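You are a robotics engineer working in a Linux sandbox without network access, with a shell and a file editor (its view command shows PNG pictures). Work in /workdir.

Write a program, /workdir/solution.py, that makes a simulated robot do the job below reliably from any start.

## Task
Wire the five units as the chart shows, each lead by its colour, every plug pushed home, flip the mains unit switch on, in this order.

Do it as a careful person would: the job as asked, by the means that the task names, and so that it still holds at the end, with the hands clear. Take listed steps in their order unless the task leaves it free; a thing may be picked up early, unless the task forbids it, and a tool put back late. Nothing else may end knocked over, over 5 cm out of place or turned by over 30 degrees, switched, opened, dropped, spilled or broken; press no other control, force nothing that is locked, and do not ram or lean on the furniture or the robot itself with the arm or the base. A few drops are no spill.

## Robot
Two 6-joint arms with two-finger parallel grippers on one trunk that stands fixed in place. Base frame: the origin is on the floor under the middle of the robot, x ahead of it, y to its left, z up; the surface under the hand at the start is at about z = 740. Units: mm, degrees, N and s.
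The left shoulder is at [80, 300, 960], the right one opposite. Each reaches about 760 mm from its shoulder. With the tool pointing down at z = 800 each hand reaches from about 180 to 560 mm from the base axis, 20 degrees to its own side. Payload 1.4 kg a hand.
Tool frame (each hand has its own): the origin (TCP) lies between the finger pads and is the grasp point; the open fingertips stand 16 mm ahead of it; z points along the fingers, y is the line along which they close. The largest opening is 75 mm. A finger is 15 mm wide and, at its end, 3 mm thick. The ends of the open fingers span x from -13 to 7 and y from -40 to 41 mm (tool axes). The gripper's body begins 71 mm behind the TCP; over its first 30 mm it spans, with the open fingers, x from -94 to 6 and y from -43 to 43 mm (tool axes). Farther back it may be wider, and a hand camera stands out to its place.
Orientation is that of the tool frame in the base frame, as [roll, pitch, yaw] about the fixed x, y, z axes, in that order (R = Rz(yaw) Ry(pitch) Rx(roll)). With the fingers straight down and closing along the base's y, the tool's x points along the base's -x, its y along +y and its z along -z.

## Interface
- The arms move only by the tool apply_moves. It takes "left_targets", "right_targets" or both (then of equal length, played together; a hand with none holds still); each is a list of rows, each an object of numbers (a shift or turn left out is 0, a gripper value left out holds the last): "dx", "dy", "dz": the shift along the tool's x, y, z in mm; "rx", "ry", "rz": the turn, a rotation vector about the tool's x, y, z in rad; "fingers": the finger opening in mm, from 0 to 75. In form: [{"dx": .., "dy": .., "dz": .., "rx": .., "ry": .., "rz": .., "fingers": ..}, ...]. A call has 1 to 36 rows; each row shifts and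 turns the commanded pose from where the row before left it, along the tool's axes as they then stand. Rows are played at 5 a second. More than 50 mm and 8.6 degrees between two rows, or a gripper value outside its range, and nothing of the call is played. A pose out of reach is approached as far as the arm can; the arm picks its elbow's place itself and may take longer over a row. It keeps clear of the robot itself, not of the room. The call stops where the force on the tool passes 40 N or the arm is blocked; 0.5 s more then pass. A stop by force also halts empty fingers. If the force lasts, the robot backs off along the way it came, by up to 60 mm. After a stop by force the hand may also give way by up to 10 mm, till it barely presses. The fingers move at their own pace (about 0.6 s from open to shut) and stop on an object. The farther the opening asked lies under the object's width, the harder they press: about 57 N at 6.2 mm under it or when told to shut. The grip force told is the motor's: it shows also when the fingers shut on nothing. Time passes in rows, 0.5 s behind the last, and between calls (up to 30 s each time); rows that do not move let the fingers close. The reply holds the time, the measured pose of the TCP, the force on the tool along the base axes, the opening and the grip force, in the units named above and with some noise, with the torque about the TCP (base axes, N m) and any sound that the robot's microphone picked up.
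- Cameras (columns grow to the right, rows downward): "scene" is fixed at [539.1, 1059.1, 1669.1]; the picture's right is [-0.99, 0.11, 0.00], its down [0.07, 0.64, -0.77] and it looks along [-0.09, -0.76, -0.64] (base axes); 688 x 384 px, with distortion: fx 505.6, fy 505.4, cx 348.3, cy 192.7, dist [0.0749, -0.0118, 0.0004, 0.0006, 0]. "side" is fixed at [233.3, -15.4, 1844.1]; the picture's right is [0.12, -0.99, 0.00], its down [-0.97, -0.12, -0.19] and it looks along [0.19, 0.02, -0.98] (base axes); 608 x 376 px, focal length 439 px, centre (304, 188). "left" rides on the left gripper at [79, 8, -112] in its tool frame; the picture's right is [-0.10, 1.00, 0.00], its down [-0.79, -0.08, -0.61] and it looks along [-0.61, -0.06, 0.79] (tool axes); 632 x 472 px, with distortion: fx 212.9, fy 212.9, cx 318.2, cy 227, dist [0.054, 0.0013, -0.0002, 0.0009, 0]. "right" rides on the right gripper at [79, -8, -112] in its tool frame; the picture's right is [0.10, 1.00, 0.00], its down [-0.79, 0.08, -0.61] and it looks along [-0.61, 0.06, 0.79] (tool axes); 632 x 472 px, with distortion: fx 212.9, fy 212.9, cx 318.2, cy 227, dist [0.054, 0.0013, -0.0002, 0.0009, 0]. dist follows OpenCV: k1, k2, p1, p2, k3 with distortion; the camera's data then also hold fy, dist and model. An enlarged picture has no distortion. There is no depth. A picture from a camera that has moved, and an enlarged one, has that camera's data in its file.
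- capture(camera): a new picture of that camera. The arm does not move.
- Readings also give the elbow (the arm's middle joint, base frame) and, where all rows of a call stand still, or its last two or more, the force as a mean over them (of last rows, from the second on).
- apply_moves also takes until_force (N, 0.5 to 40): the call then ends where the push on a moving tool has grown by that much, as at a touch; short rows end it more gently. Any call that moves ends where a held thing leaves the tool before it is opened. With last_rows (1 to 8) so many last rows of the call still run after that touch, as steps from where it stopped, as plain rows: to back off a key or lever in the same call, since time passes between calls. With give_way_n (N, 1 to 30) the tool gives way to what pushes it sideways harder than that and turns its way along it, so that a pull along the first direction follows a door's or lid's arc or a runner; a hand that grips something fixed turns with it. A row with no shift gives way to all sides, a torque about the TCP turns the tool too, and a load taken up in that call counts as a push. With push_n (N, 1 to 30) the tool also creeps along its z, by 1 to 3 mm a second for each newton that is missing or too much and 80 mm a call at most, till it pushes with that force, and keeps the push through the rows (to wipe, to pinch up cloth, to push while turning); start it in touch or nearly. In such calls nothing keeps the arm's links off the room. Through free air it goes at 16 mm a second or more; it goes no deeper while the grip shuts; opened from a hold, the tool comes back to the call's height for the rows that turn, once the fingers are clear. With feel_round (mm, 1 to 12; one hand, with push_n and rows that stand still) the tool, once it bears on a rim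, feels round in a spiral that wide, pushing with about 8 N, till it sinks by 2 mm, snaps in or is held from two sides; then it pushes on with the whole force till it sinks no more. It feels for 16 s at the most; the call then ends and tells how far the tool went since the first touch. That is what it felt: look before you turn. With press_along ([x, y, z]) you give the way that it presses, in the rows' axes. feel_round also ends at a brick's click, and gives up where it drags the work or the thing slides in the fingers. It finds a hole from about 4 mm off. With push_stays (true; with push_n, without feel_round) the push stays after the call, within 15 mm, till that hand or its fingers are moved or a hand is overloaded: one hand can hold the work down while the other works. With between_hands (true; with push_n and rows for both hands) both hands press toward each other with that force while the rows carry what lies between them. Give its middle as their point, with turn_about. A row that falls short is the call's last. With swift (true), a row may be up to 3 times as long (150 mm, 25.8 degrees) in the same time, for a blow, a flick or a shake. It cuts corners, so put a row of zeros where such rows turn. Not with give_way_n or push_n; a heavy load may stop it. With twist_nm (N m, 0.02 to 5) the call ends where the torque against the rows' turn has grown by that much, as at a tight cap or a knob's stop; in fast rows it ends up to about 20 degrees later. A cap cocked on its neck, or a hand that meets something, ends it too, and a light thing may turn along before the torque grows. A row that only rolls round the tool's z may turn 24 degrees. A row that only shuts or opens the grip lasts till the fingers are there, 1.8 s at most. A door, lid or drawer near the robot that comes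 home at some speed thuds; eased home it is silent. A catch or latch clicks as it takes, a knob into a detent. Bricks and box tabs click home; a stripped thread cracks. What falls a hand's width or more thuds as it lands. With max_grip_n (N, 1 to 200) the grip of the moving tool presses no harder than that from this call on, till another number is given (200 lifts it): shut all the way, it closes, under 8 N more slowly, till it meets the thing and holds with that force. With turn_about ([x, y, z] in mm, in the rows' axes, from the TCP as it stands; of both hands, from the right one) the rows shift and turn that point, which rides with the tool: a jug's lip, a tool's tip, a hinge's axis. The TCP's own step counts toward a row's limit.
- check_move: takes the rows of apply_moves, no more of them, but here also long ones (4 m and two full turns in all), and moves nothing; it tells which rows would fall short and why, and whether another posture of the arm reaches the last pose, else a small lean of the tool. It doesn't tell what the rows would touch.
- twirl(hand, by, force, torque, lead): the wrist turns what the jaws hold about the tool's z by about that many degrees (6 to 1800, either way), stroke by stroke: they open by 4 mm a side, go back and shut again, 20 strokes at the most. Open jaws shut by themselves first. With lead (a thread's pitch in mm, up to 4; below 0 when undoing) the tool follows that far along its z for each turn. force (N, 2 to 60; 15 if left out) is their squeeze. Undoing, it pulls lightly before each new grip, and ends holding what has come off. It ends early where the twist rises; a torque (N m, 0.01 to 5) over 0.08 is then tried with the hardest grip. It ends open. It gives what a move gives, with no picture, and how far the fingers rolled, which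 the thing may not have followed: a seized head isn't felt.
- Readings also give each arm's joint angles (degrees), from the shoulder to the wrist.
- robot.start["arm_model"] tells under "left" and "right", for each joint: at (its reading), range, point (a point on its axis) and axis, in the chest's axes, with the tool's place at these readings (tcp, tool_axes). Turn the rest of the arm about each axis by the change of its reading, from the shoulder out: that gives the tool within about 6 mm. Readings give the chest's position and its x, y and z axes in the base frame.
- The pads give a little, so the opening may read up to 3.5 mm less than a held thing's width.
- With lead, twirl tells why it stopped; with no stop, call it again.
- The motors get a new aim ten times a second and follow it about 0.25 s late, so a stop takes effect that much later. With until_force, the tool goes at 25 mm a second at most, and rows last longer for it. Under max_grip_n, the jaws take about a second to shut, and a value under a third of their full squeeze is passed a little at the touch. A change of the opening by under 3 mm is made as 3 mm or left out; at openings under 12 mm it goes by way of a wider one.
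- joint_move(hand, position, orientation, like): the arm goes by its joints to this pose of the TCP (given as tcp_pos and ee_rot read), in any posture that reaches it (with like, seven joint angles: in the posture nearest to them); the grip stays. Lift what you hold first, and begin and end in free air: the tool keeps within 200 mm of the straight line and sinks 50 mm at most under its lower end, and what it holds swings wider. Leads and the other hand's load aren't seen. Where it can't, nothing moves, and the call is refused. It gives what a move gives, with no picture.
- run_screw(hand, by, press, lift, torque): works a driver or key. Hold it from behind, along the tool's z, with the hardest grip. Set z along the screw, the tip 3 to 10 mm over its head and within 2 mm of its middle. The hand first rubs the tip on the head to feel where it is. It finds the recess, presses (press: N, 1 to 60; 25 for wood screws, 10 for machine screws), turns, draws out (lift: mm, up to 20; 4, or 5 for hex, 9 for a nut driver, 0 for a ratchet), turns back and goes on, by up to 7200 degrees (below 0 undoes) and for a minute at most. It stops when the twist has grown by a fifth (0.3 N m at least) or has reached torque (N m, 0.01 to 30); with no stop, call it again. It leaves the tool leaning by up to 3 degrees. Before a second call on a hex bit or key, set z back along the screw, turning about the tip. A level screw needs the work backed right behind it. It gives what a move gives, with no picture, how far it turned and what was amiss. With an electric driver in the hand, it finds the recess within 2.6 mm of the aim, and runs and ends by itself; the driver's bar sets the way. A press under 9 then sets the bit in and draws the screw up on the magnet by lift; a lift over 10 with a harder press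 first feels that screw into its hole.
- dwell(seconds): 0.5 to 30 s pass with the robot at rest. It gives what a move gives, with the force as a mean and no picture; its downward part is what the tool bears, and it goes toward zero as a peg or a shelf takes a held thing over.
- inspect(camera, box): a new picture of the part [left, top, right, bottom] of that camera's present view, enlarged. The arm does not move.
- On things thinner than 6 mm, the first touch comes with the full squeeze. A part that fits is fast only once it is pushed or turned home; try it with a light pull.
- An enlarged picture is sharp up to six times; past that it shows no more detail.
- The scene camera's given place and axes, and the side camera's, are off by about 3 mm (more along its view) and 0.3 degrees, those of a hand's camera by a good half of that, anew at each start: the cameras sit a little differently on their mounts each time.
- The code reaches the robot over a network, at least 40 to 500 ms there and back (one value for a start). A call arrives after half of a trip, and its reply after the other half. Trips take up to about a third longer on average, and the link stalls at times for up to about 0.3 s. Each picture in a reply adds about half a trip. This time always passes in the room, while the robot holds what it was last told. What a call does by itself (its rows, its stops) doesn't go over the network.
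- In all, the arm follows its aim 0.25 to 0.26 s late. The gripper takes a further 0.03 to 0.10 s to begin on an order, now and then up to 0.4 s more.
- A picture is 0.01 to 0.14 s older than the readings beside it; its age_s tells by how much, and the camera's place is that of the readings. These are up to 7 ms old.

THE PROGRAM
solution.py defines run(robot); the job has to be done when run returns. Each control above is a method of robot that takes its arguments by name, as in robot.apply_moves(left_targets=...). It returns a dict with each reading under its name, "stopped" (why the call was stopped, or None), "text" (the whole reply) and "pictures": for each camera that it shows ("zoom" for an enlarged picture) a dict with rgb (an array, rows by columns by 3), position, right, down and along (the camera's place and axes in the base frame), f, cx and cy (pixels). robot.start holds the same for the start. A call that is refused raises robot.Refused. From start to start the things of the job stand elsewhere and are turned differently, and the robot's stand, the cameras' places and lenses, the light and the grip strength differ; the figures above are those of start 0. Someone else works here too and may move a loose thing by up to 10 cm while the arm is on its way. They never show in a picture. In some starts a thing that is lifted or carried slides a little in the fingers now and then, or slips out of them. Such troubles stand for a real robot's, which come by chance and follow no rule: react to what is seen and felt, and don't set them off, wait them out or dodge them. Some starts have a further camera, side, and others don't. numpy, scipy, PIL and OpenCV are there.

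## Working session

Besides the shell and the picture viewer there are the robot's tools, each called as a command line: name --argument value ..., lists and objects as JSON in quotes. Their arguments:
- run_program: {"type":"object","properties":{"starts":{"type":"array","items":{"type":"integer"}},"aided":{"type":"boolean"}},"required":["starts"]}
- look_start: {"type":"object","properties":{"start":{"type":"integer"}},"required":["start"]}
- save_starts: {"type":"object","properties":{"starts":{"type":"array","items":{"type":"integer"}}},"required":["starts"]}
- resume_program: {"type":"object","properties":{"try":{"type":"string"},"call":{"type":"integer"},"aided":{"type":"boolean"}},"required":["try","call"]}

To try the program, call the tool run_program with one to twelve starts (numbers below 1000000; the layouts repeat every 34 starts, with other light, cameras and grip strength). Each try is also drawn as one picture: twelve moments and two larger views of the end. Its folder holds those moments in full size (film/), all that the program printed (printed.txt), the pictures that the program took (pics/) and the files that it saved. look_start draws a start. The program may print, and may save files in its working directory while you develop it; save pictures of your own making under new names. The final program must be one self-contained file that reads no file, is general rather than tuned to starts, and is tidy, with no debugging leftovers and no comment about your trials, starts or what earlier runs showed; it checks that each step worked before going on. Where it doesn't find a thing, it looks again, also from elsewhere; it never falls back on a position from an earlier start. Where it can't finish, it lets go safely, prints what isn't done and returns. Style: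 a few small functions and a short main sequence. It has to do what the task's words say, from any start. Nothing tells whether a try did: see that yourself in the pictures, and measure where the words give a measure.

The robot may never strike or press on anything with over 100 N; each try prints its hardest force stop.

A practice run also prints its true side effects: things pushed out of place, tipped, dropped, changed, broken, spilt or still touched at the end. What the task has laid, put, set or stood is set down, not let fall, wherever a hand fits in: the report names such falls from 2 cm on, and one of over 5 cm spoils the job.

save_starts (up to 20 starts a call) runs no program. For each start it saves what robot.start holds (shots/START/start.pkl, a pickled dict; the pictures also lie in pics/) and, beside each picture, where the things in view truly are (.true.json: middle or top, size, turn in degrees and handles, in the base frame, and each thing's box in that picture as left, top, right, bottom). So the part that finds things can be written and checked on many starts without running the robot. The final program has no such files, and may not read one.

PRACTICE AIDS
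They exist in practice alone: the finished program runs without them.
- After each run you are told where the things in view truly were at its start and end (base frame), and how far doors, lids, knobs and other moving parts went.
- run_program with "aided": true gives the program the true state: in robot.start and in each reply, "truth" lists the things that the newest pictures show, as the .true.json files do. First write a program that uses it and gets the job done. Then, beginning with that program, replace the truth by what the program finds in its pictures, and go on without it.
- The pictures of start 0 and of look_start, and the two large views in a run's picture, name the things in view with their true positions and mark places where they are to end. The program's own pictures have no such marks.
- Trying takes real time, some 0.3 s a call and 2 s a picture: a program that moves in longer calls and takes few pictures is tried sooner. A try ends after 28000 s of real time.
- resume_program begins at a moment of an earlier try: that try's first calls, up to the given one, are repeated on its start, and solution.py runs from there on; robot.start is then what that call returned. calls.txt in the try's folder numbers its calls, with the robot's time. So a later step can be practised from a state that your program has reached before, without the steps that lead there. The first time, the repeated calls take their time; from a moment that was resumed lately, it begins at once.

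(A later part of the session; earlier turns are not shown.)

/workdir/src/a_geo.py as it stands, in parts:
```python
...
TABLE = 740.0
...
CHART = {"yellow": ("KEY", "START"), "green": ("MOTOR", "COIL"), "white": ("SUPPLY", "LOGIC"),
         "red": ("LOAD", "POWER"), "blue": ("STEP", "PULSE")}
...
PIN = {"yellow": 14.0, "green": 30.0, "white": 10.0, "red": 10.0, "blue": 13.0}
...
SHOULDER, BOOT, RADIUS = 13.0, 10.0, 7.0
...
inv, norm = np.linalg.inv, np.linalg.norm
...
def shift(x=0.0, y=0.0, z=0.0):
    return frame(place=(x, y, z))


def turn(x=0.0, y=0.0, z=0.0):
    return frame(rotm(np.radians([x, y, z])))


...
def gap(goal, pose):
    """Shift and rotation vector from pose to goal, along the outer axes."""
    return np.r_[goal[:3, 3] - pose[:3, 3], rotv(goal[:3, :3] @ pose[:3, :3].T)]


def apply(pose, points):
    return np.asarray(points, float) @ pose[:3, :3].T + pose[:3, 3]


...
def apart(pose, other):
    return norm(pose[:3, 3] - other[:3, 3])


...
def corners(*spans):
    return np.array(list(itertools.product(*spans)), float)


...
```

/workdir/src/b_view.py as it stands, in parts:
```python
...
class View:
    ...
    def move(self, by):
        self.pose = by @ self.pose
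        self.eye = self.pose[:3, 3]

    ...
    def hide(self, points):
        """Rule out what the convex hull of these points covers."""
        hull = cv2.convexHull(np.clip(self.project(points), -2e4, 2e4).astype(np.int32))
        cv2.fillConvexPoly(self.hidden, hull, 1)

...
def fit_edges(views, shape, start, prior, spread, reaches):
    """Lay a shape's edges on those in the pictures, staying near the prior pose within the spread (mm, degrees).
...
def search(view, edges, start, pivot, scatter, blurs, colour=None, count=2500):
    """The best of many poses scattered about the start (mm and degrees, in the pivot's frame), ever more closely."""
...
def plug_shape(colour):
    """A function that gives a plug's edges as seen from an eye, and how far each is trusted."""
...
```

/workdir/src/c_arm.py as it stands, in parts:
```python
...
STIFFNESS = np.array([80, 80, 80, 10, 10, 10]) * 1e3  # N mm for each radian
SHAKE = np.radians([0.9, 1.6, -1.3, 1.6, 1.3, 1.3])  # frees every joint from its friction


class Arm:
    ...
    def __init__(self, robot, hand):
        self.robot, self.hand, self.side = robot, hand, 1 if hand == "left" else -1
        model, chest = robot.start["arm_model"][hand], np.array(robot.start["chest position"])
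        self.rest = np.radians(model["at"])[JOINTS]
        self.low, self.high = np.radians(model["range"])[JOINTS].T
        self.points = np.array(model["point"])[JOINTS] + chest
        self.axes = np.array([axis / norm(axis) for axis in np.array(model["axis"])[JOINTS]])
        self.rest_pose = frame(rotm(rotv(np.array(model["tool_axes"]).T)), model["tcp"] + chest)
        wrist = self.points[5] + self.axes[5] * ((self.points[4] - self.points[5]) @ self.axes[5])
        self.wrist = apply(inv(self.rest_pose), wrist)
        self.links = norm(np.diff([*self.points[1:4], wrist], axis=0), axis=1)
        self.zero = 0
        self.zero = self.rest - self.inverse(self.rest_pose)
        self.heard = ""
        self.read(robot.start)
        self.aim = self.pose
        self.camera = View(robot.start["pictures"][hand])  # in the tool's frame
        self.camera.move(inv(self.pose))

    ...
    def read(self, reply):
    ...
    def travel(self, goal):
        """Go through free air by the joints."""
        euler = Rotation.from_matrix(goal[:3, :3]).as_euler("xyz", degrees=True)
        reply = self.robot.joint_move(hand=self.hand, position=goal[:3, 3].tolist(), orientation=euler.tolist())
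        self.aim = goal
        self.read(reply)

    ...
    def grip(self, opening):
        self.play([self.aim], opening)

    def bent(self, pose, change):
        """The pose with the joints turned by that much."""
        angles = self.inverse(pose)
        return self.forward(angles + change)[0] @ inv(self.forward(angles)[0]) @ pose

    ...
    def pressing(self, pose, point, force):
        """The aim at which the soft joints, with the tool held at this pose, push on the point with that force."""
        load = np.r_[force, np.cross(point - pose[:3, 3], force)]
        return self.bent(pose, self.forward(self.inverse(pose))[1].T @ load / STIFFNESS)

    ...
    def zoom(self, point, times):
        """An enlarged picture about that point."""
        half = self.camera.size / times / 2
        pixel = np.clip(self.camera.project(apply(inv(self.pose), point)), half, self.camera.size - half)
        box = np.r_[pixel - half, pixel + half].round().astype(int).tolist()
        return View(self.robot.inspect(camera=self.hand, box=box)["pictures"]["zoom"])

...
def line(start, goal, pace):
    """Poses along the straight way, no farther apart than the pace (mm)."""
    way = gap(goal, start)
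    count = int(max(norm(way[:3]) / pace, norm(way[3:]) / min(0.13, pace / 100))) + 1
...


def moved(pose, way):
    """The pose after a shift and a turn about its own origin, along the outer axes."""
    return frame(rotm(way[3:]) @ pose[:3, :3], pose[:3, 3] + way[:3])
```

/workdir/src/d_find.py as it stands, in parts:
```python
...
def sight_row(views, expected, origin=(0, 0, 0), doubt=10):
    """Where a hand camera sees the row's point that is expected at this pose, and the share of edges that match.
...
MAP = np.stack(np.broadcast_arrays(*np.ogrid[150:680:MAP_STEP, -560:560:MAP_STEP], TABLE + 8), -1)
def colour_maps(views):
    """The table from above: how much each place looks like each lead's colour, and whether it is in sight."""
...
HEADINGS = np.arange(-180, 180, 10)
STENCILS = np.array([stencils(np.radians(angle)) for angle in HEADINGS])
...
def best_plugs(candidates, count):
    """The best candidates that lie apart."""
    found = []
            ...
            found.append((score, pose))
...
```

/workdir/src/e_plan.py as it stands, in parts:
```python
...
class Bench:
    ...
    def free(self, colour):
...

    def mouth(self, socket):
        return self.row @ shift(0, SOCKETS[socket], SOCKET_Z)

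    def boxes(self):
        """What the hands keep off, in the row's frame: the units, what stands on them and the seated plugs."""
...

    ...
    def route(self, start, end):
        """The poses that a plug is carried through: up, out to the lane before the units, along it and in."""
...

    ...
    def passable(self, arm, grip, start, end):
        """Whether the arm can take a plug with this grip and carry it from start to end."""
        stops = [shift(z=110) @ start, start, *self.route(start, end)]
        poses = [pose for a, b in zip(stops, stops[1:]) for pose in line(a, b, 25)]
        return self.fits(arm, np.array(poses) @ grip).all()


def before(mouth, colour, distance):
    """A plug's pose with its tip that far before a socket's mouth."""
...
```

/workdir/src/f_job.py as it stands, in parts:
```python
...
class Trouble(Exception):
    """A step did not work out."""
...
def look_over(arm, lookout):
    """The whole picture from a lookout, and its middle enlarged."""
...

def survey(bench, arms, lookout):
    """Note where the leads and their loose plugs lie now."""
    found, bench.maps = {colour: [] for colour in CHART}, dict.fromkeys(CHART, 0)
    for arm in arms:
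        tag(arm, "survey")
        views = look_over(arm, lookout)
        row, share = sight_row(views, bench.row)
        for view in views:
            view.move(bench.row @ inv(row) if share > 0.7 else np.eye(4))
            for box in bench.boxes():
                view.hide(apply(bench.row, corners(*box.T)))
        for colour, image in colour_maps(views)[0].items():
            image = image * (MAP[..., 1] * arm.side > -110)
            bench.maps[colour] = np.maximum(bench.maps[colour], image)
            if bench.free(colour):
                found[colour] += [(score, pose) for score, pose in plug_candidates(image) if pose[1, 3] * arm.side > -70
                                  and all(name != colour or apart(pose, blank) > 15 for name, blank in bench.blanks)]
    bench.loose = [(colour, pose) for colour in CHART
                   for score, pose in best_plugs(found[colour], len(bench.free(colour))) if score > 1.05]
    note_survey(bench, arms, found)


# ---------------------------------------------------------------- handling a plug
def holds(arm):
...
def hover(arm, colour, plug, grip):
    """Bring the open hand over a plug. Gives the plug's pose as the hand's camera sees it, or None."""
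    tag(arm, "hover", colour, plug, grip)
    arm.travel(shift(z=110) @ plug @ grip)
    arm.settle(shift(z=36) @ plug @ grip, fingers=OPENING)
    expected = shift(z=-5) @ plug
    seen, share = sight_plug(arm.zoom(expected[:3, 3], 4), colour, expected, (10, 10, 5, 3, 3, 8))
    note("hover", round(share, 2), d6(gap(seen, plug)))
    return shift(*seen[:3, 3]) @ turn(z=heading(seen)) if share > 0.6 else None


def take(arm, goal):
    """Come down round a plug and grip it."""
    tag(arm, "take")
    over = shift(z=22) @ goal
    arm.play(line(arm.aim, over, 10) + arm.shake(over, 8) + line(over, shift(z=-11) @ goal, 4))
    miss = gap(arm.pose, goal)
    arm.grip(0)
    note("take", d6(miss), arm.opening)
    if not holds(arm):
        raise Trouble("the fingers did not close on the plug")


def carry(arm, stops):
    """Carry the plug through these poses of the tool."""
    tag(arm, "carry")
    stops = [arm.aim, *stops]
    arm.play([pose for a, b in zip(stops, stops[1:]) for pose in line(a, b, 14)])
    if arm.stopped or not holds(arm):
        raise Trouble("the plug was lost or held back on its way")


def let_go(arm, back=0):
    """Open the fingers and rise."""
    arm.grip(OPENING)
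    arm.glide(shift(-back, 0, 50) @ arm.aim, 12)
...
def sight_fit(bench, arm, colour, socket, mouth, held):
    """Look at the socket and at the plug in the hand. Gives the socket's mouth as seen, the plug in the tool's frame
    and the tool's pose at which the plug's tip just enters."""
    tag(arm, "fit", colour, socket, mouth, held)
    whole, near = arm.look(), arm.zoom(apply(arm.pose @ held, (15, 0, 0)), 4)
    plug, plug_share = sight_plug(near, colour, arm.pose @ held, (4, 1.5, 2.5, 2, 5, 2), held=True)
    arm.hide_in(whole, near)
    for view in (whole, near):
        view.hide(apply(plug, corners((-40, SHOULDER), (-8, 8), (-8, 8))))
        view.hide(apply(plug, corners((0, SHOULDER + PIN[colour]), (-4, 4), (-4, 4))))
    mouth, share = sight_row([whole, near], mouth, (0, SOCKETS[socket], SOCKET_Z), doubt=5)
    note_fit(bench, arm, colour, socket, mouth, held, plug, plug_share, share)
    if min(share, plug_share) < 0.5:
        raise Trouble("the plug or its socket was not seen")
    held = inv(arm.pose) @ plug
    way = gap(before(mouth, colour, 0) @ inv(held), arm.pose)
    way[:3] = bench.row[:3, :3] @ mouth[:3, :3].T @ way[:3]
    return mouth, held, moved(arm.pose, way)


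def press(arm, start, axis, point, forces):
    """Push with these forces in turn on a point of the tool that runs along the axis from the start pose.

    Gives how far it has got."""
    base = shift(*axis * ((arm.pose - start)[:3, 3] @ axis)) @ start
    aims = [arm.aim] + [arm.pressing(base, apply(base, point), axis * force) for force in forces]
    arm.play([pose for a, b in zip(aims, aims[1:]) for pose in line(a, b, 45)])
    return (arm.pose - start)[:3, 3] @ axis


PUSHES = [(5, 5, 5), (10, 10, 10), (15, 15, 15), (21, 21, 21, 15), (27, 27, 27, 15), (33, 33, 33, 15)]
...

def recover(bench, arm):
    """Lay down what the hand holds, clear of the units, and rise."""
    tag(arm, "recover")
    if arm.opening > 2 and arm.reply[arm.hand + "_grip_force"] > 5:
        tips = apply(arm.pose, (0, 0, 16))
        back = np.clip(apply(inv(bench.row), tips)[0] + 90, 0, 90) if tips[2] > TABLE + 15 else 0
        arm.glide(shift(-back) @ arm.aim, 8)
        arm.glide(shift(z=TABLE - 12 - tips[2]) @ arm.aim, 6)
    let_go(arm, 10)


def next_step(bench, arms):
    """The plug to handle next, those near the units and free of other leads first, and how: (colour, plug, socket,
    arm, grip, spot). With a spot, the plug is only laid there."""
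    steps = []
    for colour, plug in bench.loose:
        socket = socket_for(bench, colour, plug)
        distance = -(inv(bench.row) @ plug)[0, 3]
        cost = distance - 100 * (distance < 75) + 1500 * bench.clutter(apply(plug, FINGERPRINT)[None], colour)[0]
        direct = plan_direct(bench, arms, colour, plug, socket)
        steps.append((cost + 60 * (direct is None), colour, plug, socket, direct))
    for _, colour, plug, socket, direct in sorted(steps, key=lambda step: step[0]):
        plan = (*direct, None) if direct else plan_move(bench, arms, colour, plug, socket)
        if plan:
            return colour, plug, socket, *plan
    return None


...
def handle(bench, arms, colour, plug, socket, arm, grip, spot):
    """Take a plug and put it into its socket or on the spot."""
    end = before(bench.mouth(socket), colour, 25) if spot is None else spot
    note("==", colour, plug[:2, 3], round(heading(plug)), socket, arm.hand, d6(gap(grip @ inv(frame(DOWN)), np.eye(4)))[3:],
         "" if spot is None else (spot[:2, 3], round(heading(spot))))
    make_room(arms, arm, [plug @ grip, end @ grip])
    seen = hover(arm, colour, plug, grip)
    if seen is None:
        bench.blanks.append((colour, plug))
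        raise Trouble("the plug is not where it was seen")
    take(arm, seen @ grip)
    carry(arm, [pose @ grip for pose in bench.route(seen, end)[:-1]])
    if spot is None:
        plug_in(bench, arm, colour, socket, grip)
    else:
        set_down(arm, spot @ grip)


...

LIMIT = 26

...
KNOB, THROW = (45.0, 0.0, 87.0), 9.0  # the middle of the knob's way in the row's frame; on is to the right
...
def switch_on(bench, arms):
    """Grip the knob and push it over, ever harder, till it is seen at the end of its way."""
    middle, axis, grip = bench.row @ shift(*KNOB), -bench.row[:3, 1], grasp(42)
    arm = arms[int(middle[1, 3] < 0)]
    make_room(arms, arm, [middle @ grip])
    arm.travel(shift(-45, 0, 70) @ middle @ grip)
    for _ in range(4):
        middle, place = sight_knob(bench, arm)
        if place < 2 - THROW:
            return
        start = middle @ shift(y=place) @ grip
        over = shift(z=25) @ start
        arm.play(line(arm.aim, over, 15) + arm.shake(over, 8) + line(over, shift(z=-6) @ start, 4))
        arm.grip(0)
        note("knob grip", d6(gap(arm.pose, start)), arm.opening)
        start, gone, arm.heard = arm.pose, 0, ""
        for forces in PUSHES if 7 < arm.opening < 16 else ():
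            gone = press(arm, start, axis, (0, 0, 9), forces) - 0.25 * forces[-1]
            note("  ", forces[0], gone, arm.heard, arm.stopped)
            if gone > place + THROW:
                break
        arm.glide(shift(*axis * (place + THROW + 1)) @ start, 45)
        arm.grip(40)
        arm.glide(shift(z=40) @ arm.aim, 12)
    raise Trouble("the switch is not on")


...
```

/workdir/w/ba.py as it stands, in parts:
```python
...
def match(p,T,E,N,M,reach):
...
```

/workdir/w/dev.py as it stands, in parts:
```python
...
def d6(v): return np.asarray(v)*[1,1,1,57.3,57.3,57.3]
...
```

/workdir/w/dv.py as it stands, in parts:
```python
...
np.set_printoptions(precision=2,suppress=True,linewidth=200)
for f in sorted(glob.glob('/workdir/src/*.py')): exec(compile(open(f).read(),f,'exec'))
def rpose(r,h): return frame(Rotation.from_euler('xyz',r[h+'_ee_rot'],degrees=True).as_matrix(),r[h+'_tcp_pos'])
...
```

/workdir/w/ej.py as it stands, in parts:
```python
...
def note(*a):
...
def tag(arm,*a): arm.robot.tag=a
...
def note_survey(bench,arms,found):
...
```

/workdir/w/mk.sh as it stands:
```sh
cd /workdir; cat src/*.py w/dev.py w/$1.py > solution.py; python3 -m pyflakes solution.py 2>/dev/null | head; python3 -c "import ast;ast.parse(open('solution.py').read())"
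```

View /workdir/w/m.png

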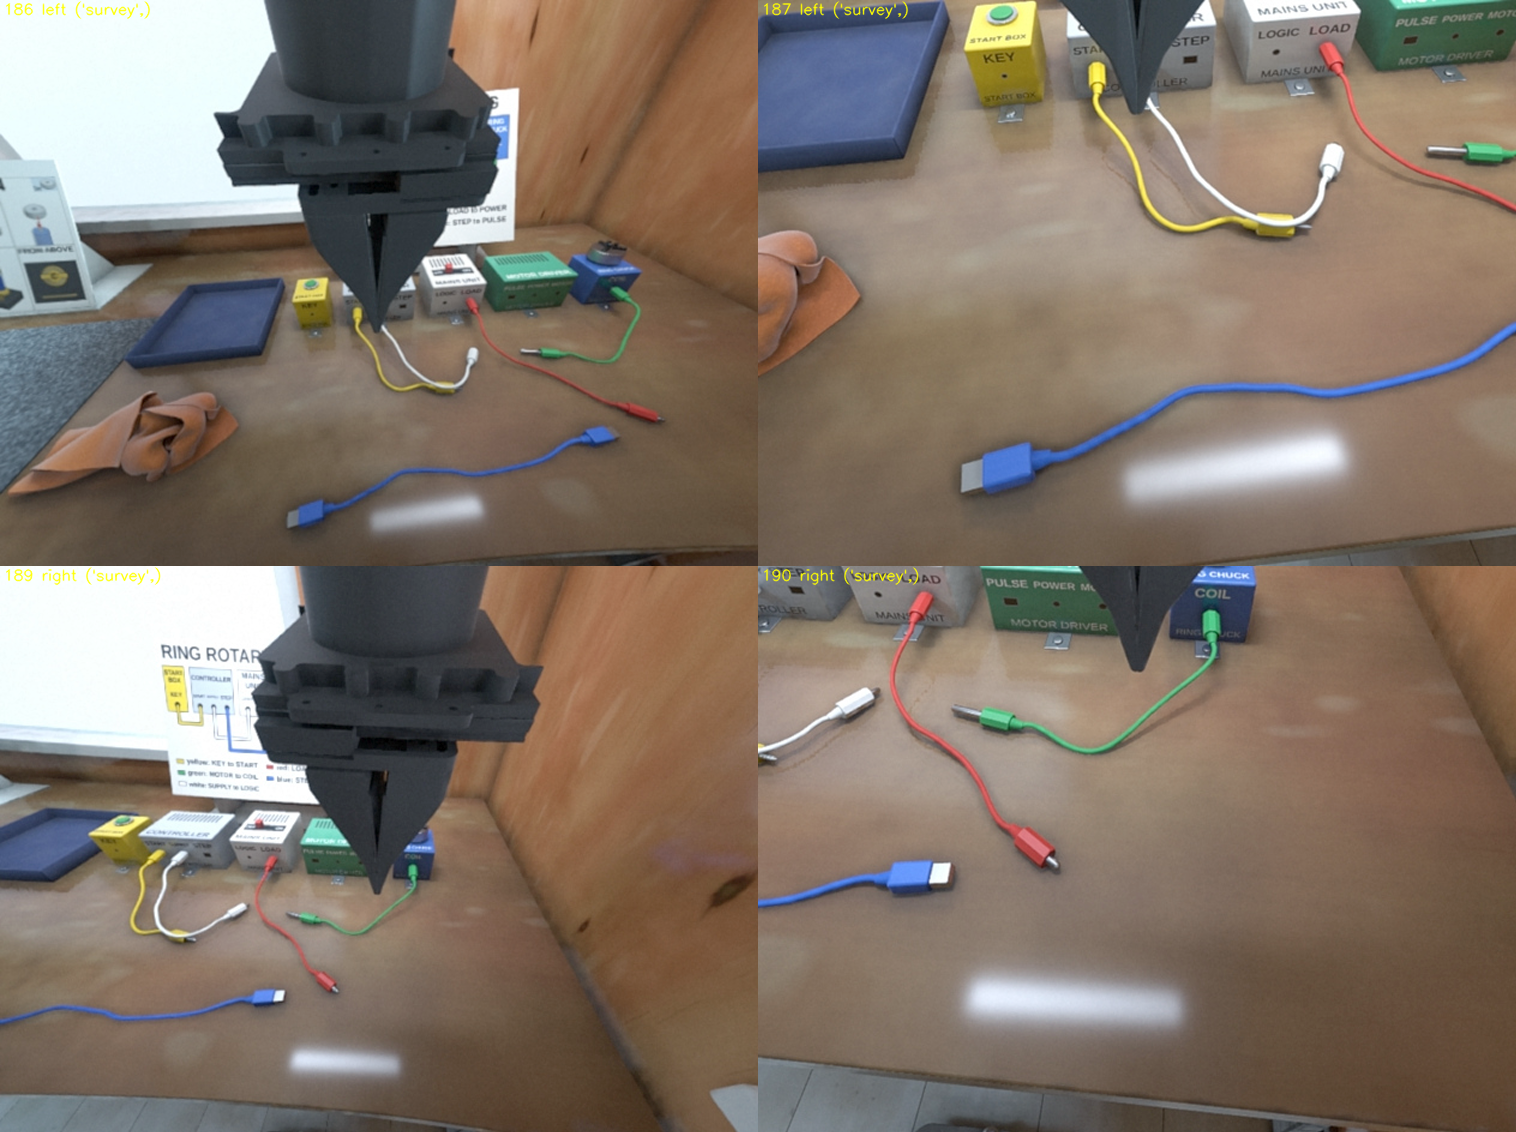

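```bash
cd /workdir && cat > w/ed.py <<'EOF'
import re
def sub(f,a,b):
    f='/workdir/src/'+f+'.py' if '/' not in f else f
    s=open(f).read(); assert s.count(a)==1,(f,a,s.count(a)); open(f,'w').write(s.replace(a,b))
def put(f,name,new):
    """replace a top-level def or a method"""
    f='/workdir/src/'+f+'.py' if '/' not in f else f
    s=open(f).read(); m=re.search(r'^( *)def '+name+r'\(.*\n(?:(?:\1 +.*)?\n)*',s,re.M); assert m,name
    old=m.group(0); tail=old[len(old.rstrip('\n')):]
    open(f,'w').write(s[:m.start()]+new.strip('\n')+tail+s[m.end():])
EOF
cat > w/t.py <<'EOF'
from ed import *
put('c_arm','play','''
    def play(self, poses, fingers=None):
        """Go through these poses, five a second, with more between those that lie far apart."""
        poses = through([self.aim, *poses], 45)
        for first in range(0, len(poses), 36):
            rows = []
            for pose in poses[first:first + 36]:
                step = gap(inv(self.aim) @ pose, np.eye(4))
                rows.append(dict(zip(("dx", "dy", "dz", "rx", "ry", "rz"), step.tolist())))
                self.aim = pose
            if fingers is not None:
                rows[0]["fingers"] = fingers
            self.read(self.robot.apply_moves(**{self.hand + "_targets": rows}))
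            if self.stopped:
                return
''')
put('c_arm','glide','''
    def glide(self, goal, pace=20):
        self.play(line(self.aim, goal, pace))
''')
put('c_arm','settle','''
    def settle(self, goal, fingers=None):
        """Come to rest at the goal, allowing for how far the last rests fell short."""
        aim = moved(goal, self.sag)
        self.play(line(self.aim, aim, 15) + self.shake([aim] * 12, 1.0, 0.3) + [aim], fingers)
        self.sag = np.clip(self.sag + 0.7 * gap(goal, self.pose), -MOST_SAG, MOST_SAG)
''')
put('c_arm','shake','''
    def shake(self, poses, first, last):
        """These poses with every joint swung to and fro, so that friction holds none aside."""
        sizes = np.linspace(first, last, len(poses)) * (-1) ** np.arange(len(poses))
        return [self.bent(pose, SHAKE * size) for pose, size in zip(poses, sizes)]
''')
sub('c_arm','''        self.aim = goal
''','''        self.aim, self.sag = goal, np.zeros(6)
''')
sub('c_arm','''        self.aim = self.pose
        self.camera''','''        self.aim, self.sag = self.pose, np.zeros(6)
        self.camera''')
sub('c_arm','''its friction
''','''its friction
MOST_SAG = np.array([10, 10, 10, 0.04, 0.04, 0.04])
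''')
sub('c_arm','''def moved(''','''def through(stops, pace):
    return [pose for a, b in zip(stops, stops[1:]) for pose in line(a, b, pace)]


def moved(''')
sub('e_plan','''        poses = [pose for a, b in zip(stops, stops[1:]) for pose in line(a, b, 25)]
        return self.fits(arm, np.array(poses) @ grip).all()''','''        return self.fits(arm, np.array(through(stops, 25)) @ grip).all()''')
put('d_find','plug_candidates','''
def plug_candidates(image, others):
    """The places of a colour map that could be a plug, as (score, pose). Other leads may lie across it."""
    cells = np.argwhere((cv2.blur(image, (5, 5)) > 0.35) & (cv2.blur(image, (19, 19)) < 0.7))
    own, other = (np.lib.stride_tricks.sliding_window_view(np.pad(layer, 20), (41, 41))[tuple(cells.T)]
                  for layer in (image, np.minimum(others, 1 - image)))
    body, boot, *around = np.tensordot(STENCILS, own, ((2, 3), (1, 2))).transpose(1, 2, 0)
    body_covered, boot_covered = np.tensordot(STENCILS[:, :2], other, ((2, 3), (1, 2))).transpose(1, 2, 0)
    body, boot = body + 0.6 * body_covered, boot + 0.5 * boot_covered
    scores = body + 0.6 * np.minimum(boot, body) - 0.6 * np.max(around, 0) - np.mean(around, 0)
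    return [(score.max(), shift(*MAP[tuple(cell)][:2], TABLE + RADIUS) @ turn(z=HEADINGS[score.argmax()]))
            for cell, score in zip(cells, scores) if score.max() > 0.8]
''')
put('d_find','sight_plug','''
def sight_plug(view, colour, expected, scatter, blurs):
    """Where a close view shows a plug that is expected at this pose, and the share of its edges that match.

    A round plug may lie rolled onto a corner. The blurs (mm) say how coarsely the search begins and how it goes on."""
    shape, scale, fits = plug_shape(colour), view.f[0] / norm(expected[:3, 3] - view.eye), []
    for roll in (0,) if colour == "blue" else (0, 22.5):
        start = expected @ turn(x=roll)
        edges = shape(apply(inv(start), view.eye))[0]
        pose = search(view, edges, start, start, scatter, scale * np.array(blurs), colour)
        fits.append(fit_edges([view], shape, pose, start, scatter, (6, 4, 3, 3)))
    return max(fits, key=lambda fit: fit[1])
''')
put('f_job','survey','''
def survey(bench, arms, lookout):
    """Note where the leads and their loose plugs lie now."""
    found, bench.maps = {colour: [] for colour in CHART}, dict.fromkeys(CHART, 0)
    for arm in arms:
        tag(arm, "survey", set(bench.filled), bench.row)
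        views = look_over(arm, lookout)
        row, share = sight_row(views, bench.row)
        for view in views:
            view.move(bench.row @ inv(row) if share > 0.7 else np.eye(4))
            for box in bench.boxes():
                view.hide(apply(bench.row, corners(*box.T)))
        maps = {colour: image * (MAP[..., 1] * arm.side > -110) for colour, image in colour_maps(views)[0].items()}
        for colour, image in maps.items():
            bench.maps[colour] = np.maximum(bench.maps[colour], image)
            found[colour] += [(score - bench.doubt(colour, pose), pose)
                              for score, pose in plug_candidates(image, sum(maps.values()) - image)
                              if pose[1, 3] * arm.side > -70]
    bench.loose = [(colour, pose) for colour in CHART
                   for score, pose in best_plugs(found[colour], len(bench.free(colour))) if score > 1.0]
    note_survey(bench, arms, found)
''')
sub('e_plan','''    def mouth(self''','''    def doubt(self, colour, pose):
        """What speaks against a plug there: a close look showed none, or its own lead hangs down from a socket."""
        blank = any(name == colour and apart(pose, place) < 15 for name, place in self.blanks)
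        seated = [self.mouth(socket) @ shift(-25, 0, -33) for socket in self.filled & set(CHART[colour])]
        return blank + 0.4 * any(apart(pose, place) < 35 for place in seated)

    def mouth(self''')
sub('f_job','''(10, 10, 5, 3, 3, 8))''','''(10, 10, 5, 5, 3, 8), (1.5, 0.9, 0.55, 0.3))''')
put('f_job','take','''
def take(arm, goal):
    """Come down round a plug and grip it."""
    tag(arm, "take")
    over = shift(z=22) @ goal
    arm.play(line(arm.aim, over, 10) + arm.shake([over] * 8, 1.0, 0.3) + line(over, shift(z=-11) @ goal, 4))
    miss = gap(arm.pose, goal)
    arm.grip(0)
    note("take", d6(miss), arm.opening)
    if not holds(arm):
        raise Trouble("the fingers did not close on the plug")


def sight_held(arm, colour, grip):
    """The pose, in the tool's frame, of a plug that has just been gripped."""
    tag(arm, "held", colour, grip)
    expected = arm.pose @ inv(grip)
    plug, share = sight_plug(arm.zoom(apply(expected, (15, 0, 0)), 4), colour, expected, (3, 1.5, 2, 5, 3, 1.5), FINE)
    note("held", round(share, 2), d6(gap(inv(expected) @ plug, np.eye(4))).round(1))
    return inv(arm.pose) @ plug


FINE = (0.5, 0.35, 0.25, 0.18)
''')
put('f_job','carry','''
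def carry(arm, stops):
    """Carry the plug through these poses of the tool."""
    tag(arm, "carry")
    arm.play(through([arm.aim, *stops], 14))
    if arm.stopped or not holds(arm):
        raise Trouble("the plug was lost or held back on its way")
''')
sub('f_job','''    plug, plug_share = sight_plug(near, colour, arm.pose @ held, (4, 1.5, 2.5, 2, 5, 2), held=True)
''','''    plug, plug_share = fit_edges([near], plug_shape(colour), *[arm.pose @ held] * 2, (0.7, 0.5, 0.5, 3, 1, 0.5), (5, 3, 3))
    other, other_share = sight_plug(near, colour, arm.pose @ held, (3, 1, 2, 5, 5, 1), FINE)
    if other_share > plug_share + 0.15:
        note("slid", plug_share, other_share)
        plug, plug_share = other, other_share
''')
sub('f_job','if min(share, plug_share) < 0.5:','if share < 0.5 or plug_share < 0.3:')
s=open('/workdir/src/f_job.py').read()
a=s.index('def press('); b=s.index('def recover(')
s=s[:a]+'''def press(arm, bases, point, push, peak=None):
    """Push on a point of the tool while wiggling through these poses, with a short peak (N) on top if one is given."""
    poses = [arm.pressing(base, apply(base, point), push) for base in bases]
    if peak:
        poses[1:-2] = [arm.pressing(base, apply(base, point), push * peak / norm(push)) for base in bases[1:-2]]
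    arm.play(arm.shake(poses[:-1], 0.9, 0.7) + poses[-1:])


def advance(arm, start, axis, force):
    """How far the tool has gone along the axis, without what the arm gives under that force."""
    return (arm.pose - start)[:3, 3] @ axis - 0.25 * force * (not arm.stopped)


def feel_in(arm, entry, axis, tip, wide):
    """Rub the pin over its socket's mouth, then push. Gives whether it went in."""
    tag(arm, "feel")
    start, depths = moved(entry, arm.sag), [0]
    rub = np.interp(np.linspace(0, 4, 17), range(5), (0, -1, 0, 1, 0))
    for force, heights in ((3, [0] * 9), (3, rub * wide), (8, [0] * 7), (13, [0] * 7)):
        base = shift(*axis * depths[-1]) @ start
        press(arm, [shift(z=height) @ base for height in heights], tip, axis * force)
        depths.append(advance(arm, entry, axis, force))
        note("  feel", force, round(depths[-1], 1), d6(gap(arm.pose, entry)).round(1), arm.force, arm.heard)
    return "snap" in arm.heard or depths[-1] - depths[1] > 2


def push_home(arm, axis, tip):
    """Push a pin that has entered ever harder, till it snaps home."""
    tag(arm, "push")
    start = arm.pose
    for peak in (18, 23, 27, 30, 30, 32):
        if "snap" in arm.heard or not holds(arm):
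            break
        press(arm, [arm.pose] * 7, tip, axis * 15, peak)
        note("  push", peak, round(advance(arm, start, axis, 15), 1), d6(gap(arm.pose, start)).round(1), arm.force, arm.reply[arm.hand + "_wrist_torque"], arm.heard, (arm.stopped or "")[25:60])


def ease(arm):
    """Stop pushing."""
    arm.play([arm.pose])
    arm.play([arm.pose])


def plug_in(bench, arm, colour, socket, held):
    """Line the held plug up with its socket by sight and push it home."""
    mouth, axis = shift(z=-5) @ bench.mouth(socket), bench.row[:3, 0]
    entry = before(mouth, colour, 0) @ inv(held)
    arm.sag, arm.heard = np.zeros(6), ""
    for distances, aside, wide in (((22, 5), 0, 3), ((8, 5), 1.5, 6), ((8, 5), -1.5, 6)):
        for distance in distances:
            arm.settle(shift(*-axis * distance) @ entry)
            note("  settle", d6(gap(arm.pose, shift(*-axis * distance) @ entry)).round(1))
            if not holds(arm):
                raise Trouble("the plug slipped out of the fingers")
            mouth, held, entry = sight_fit(bench, arm, colour, socket, mouth, held)
        tip = apply(held, (SHOULDER + PIN[colour], 0, 0))
        if feel_in(arm, shift(y=aside) @ entry, axis, tip, wide):
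            push_home(arm, axis, tip)
            ease(arm)
            sight_fit(bench, arm, colour, socket, mouth, held)
            bench.filled.add(socket)
            note("HOME" if "snap" in arm.heard else "NO SNAP")
            return let_go(arm, 20)
        note("MISS")
        ease(arm)
        sight_fit(bench, arm, colour, socket, mouth, held)
    raise Trouble("the plug did not go in")


'''+s[b:]
open('/workdir/src/f_job.py','w').write(s)
sub('f_job','''        cost = distance - 100 * (distance < 75) + 1500''','''        cost = distance - 300 * (len(bench.free(colour)) == 1) + 1500''')
sub('f_job','''    carry(arm, [pose @ grip for pose in bench.route(seen, end)[:-1]])
    if spot is None:
        plug_in(bench, arm, colour, socket, grip)
''','''    held = sight_held(arm, colour, grip) if spot is None else None
    carry(arm, [pose @ grip for pose in bench.route(seen, end)[:-1]])
    if spot is None:
        plug_in(bench, arm, colour, socket, held)
''')
sub('f_job','''        arm.play(line(arm.aim, over, 15) + arm.shake(over, 8) + line''','''        arm.play(line(arm.aim, over, 15) + arm.shake([over] * 8, 1.0, 0.3) + line''')
sub('f_job','''        for forces in PUSHES if 7 < arm.opening < 16 else ():
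            gone = press(arm, start, axis, (0, 0, 9), forces) - 0.25 * forces[-1]
            note("  ", forces[0], gone, arm.heard, arm.stopped)
            if gone > place + THROW:
                break
        arm.glide(shift(*axis * (place + THROW + 1)) @ start, 45)
''','''        for peak in (5, 10, 15, 20, 25, 30) if 7 < arm.opening < 16 else ():
            press(arm, [shift(*axis * gone) @ start] * 7, (0, 0, 9), axis * min(peak, 15), peak)
            gone = advance(arm, start, axis, min(peak, 15))
            note("  ", peak, gone, d6(gap(arm.pose, start)).round(1), arm.force, arm.heard, arm.stopped)
            if gone > place + THROW - 1:
                break
        ease(arm)
''')
EOF
python3 w/t.py && sh w/mk.sh ej && sed -i 's/^LIMIT = 26/LIMIT = 20/' src/f_job.py && sh w/mk.sh ej
```

```text
(no output)
```

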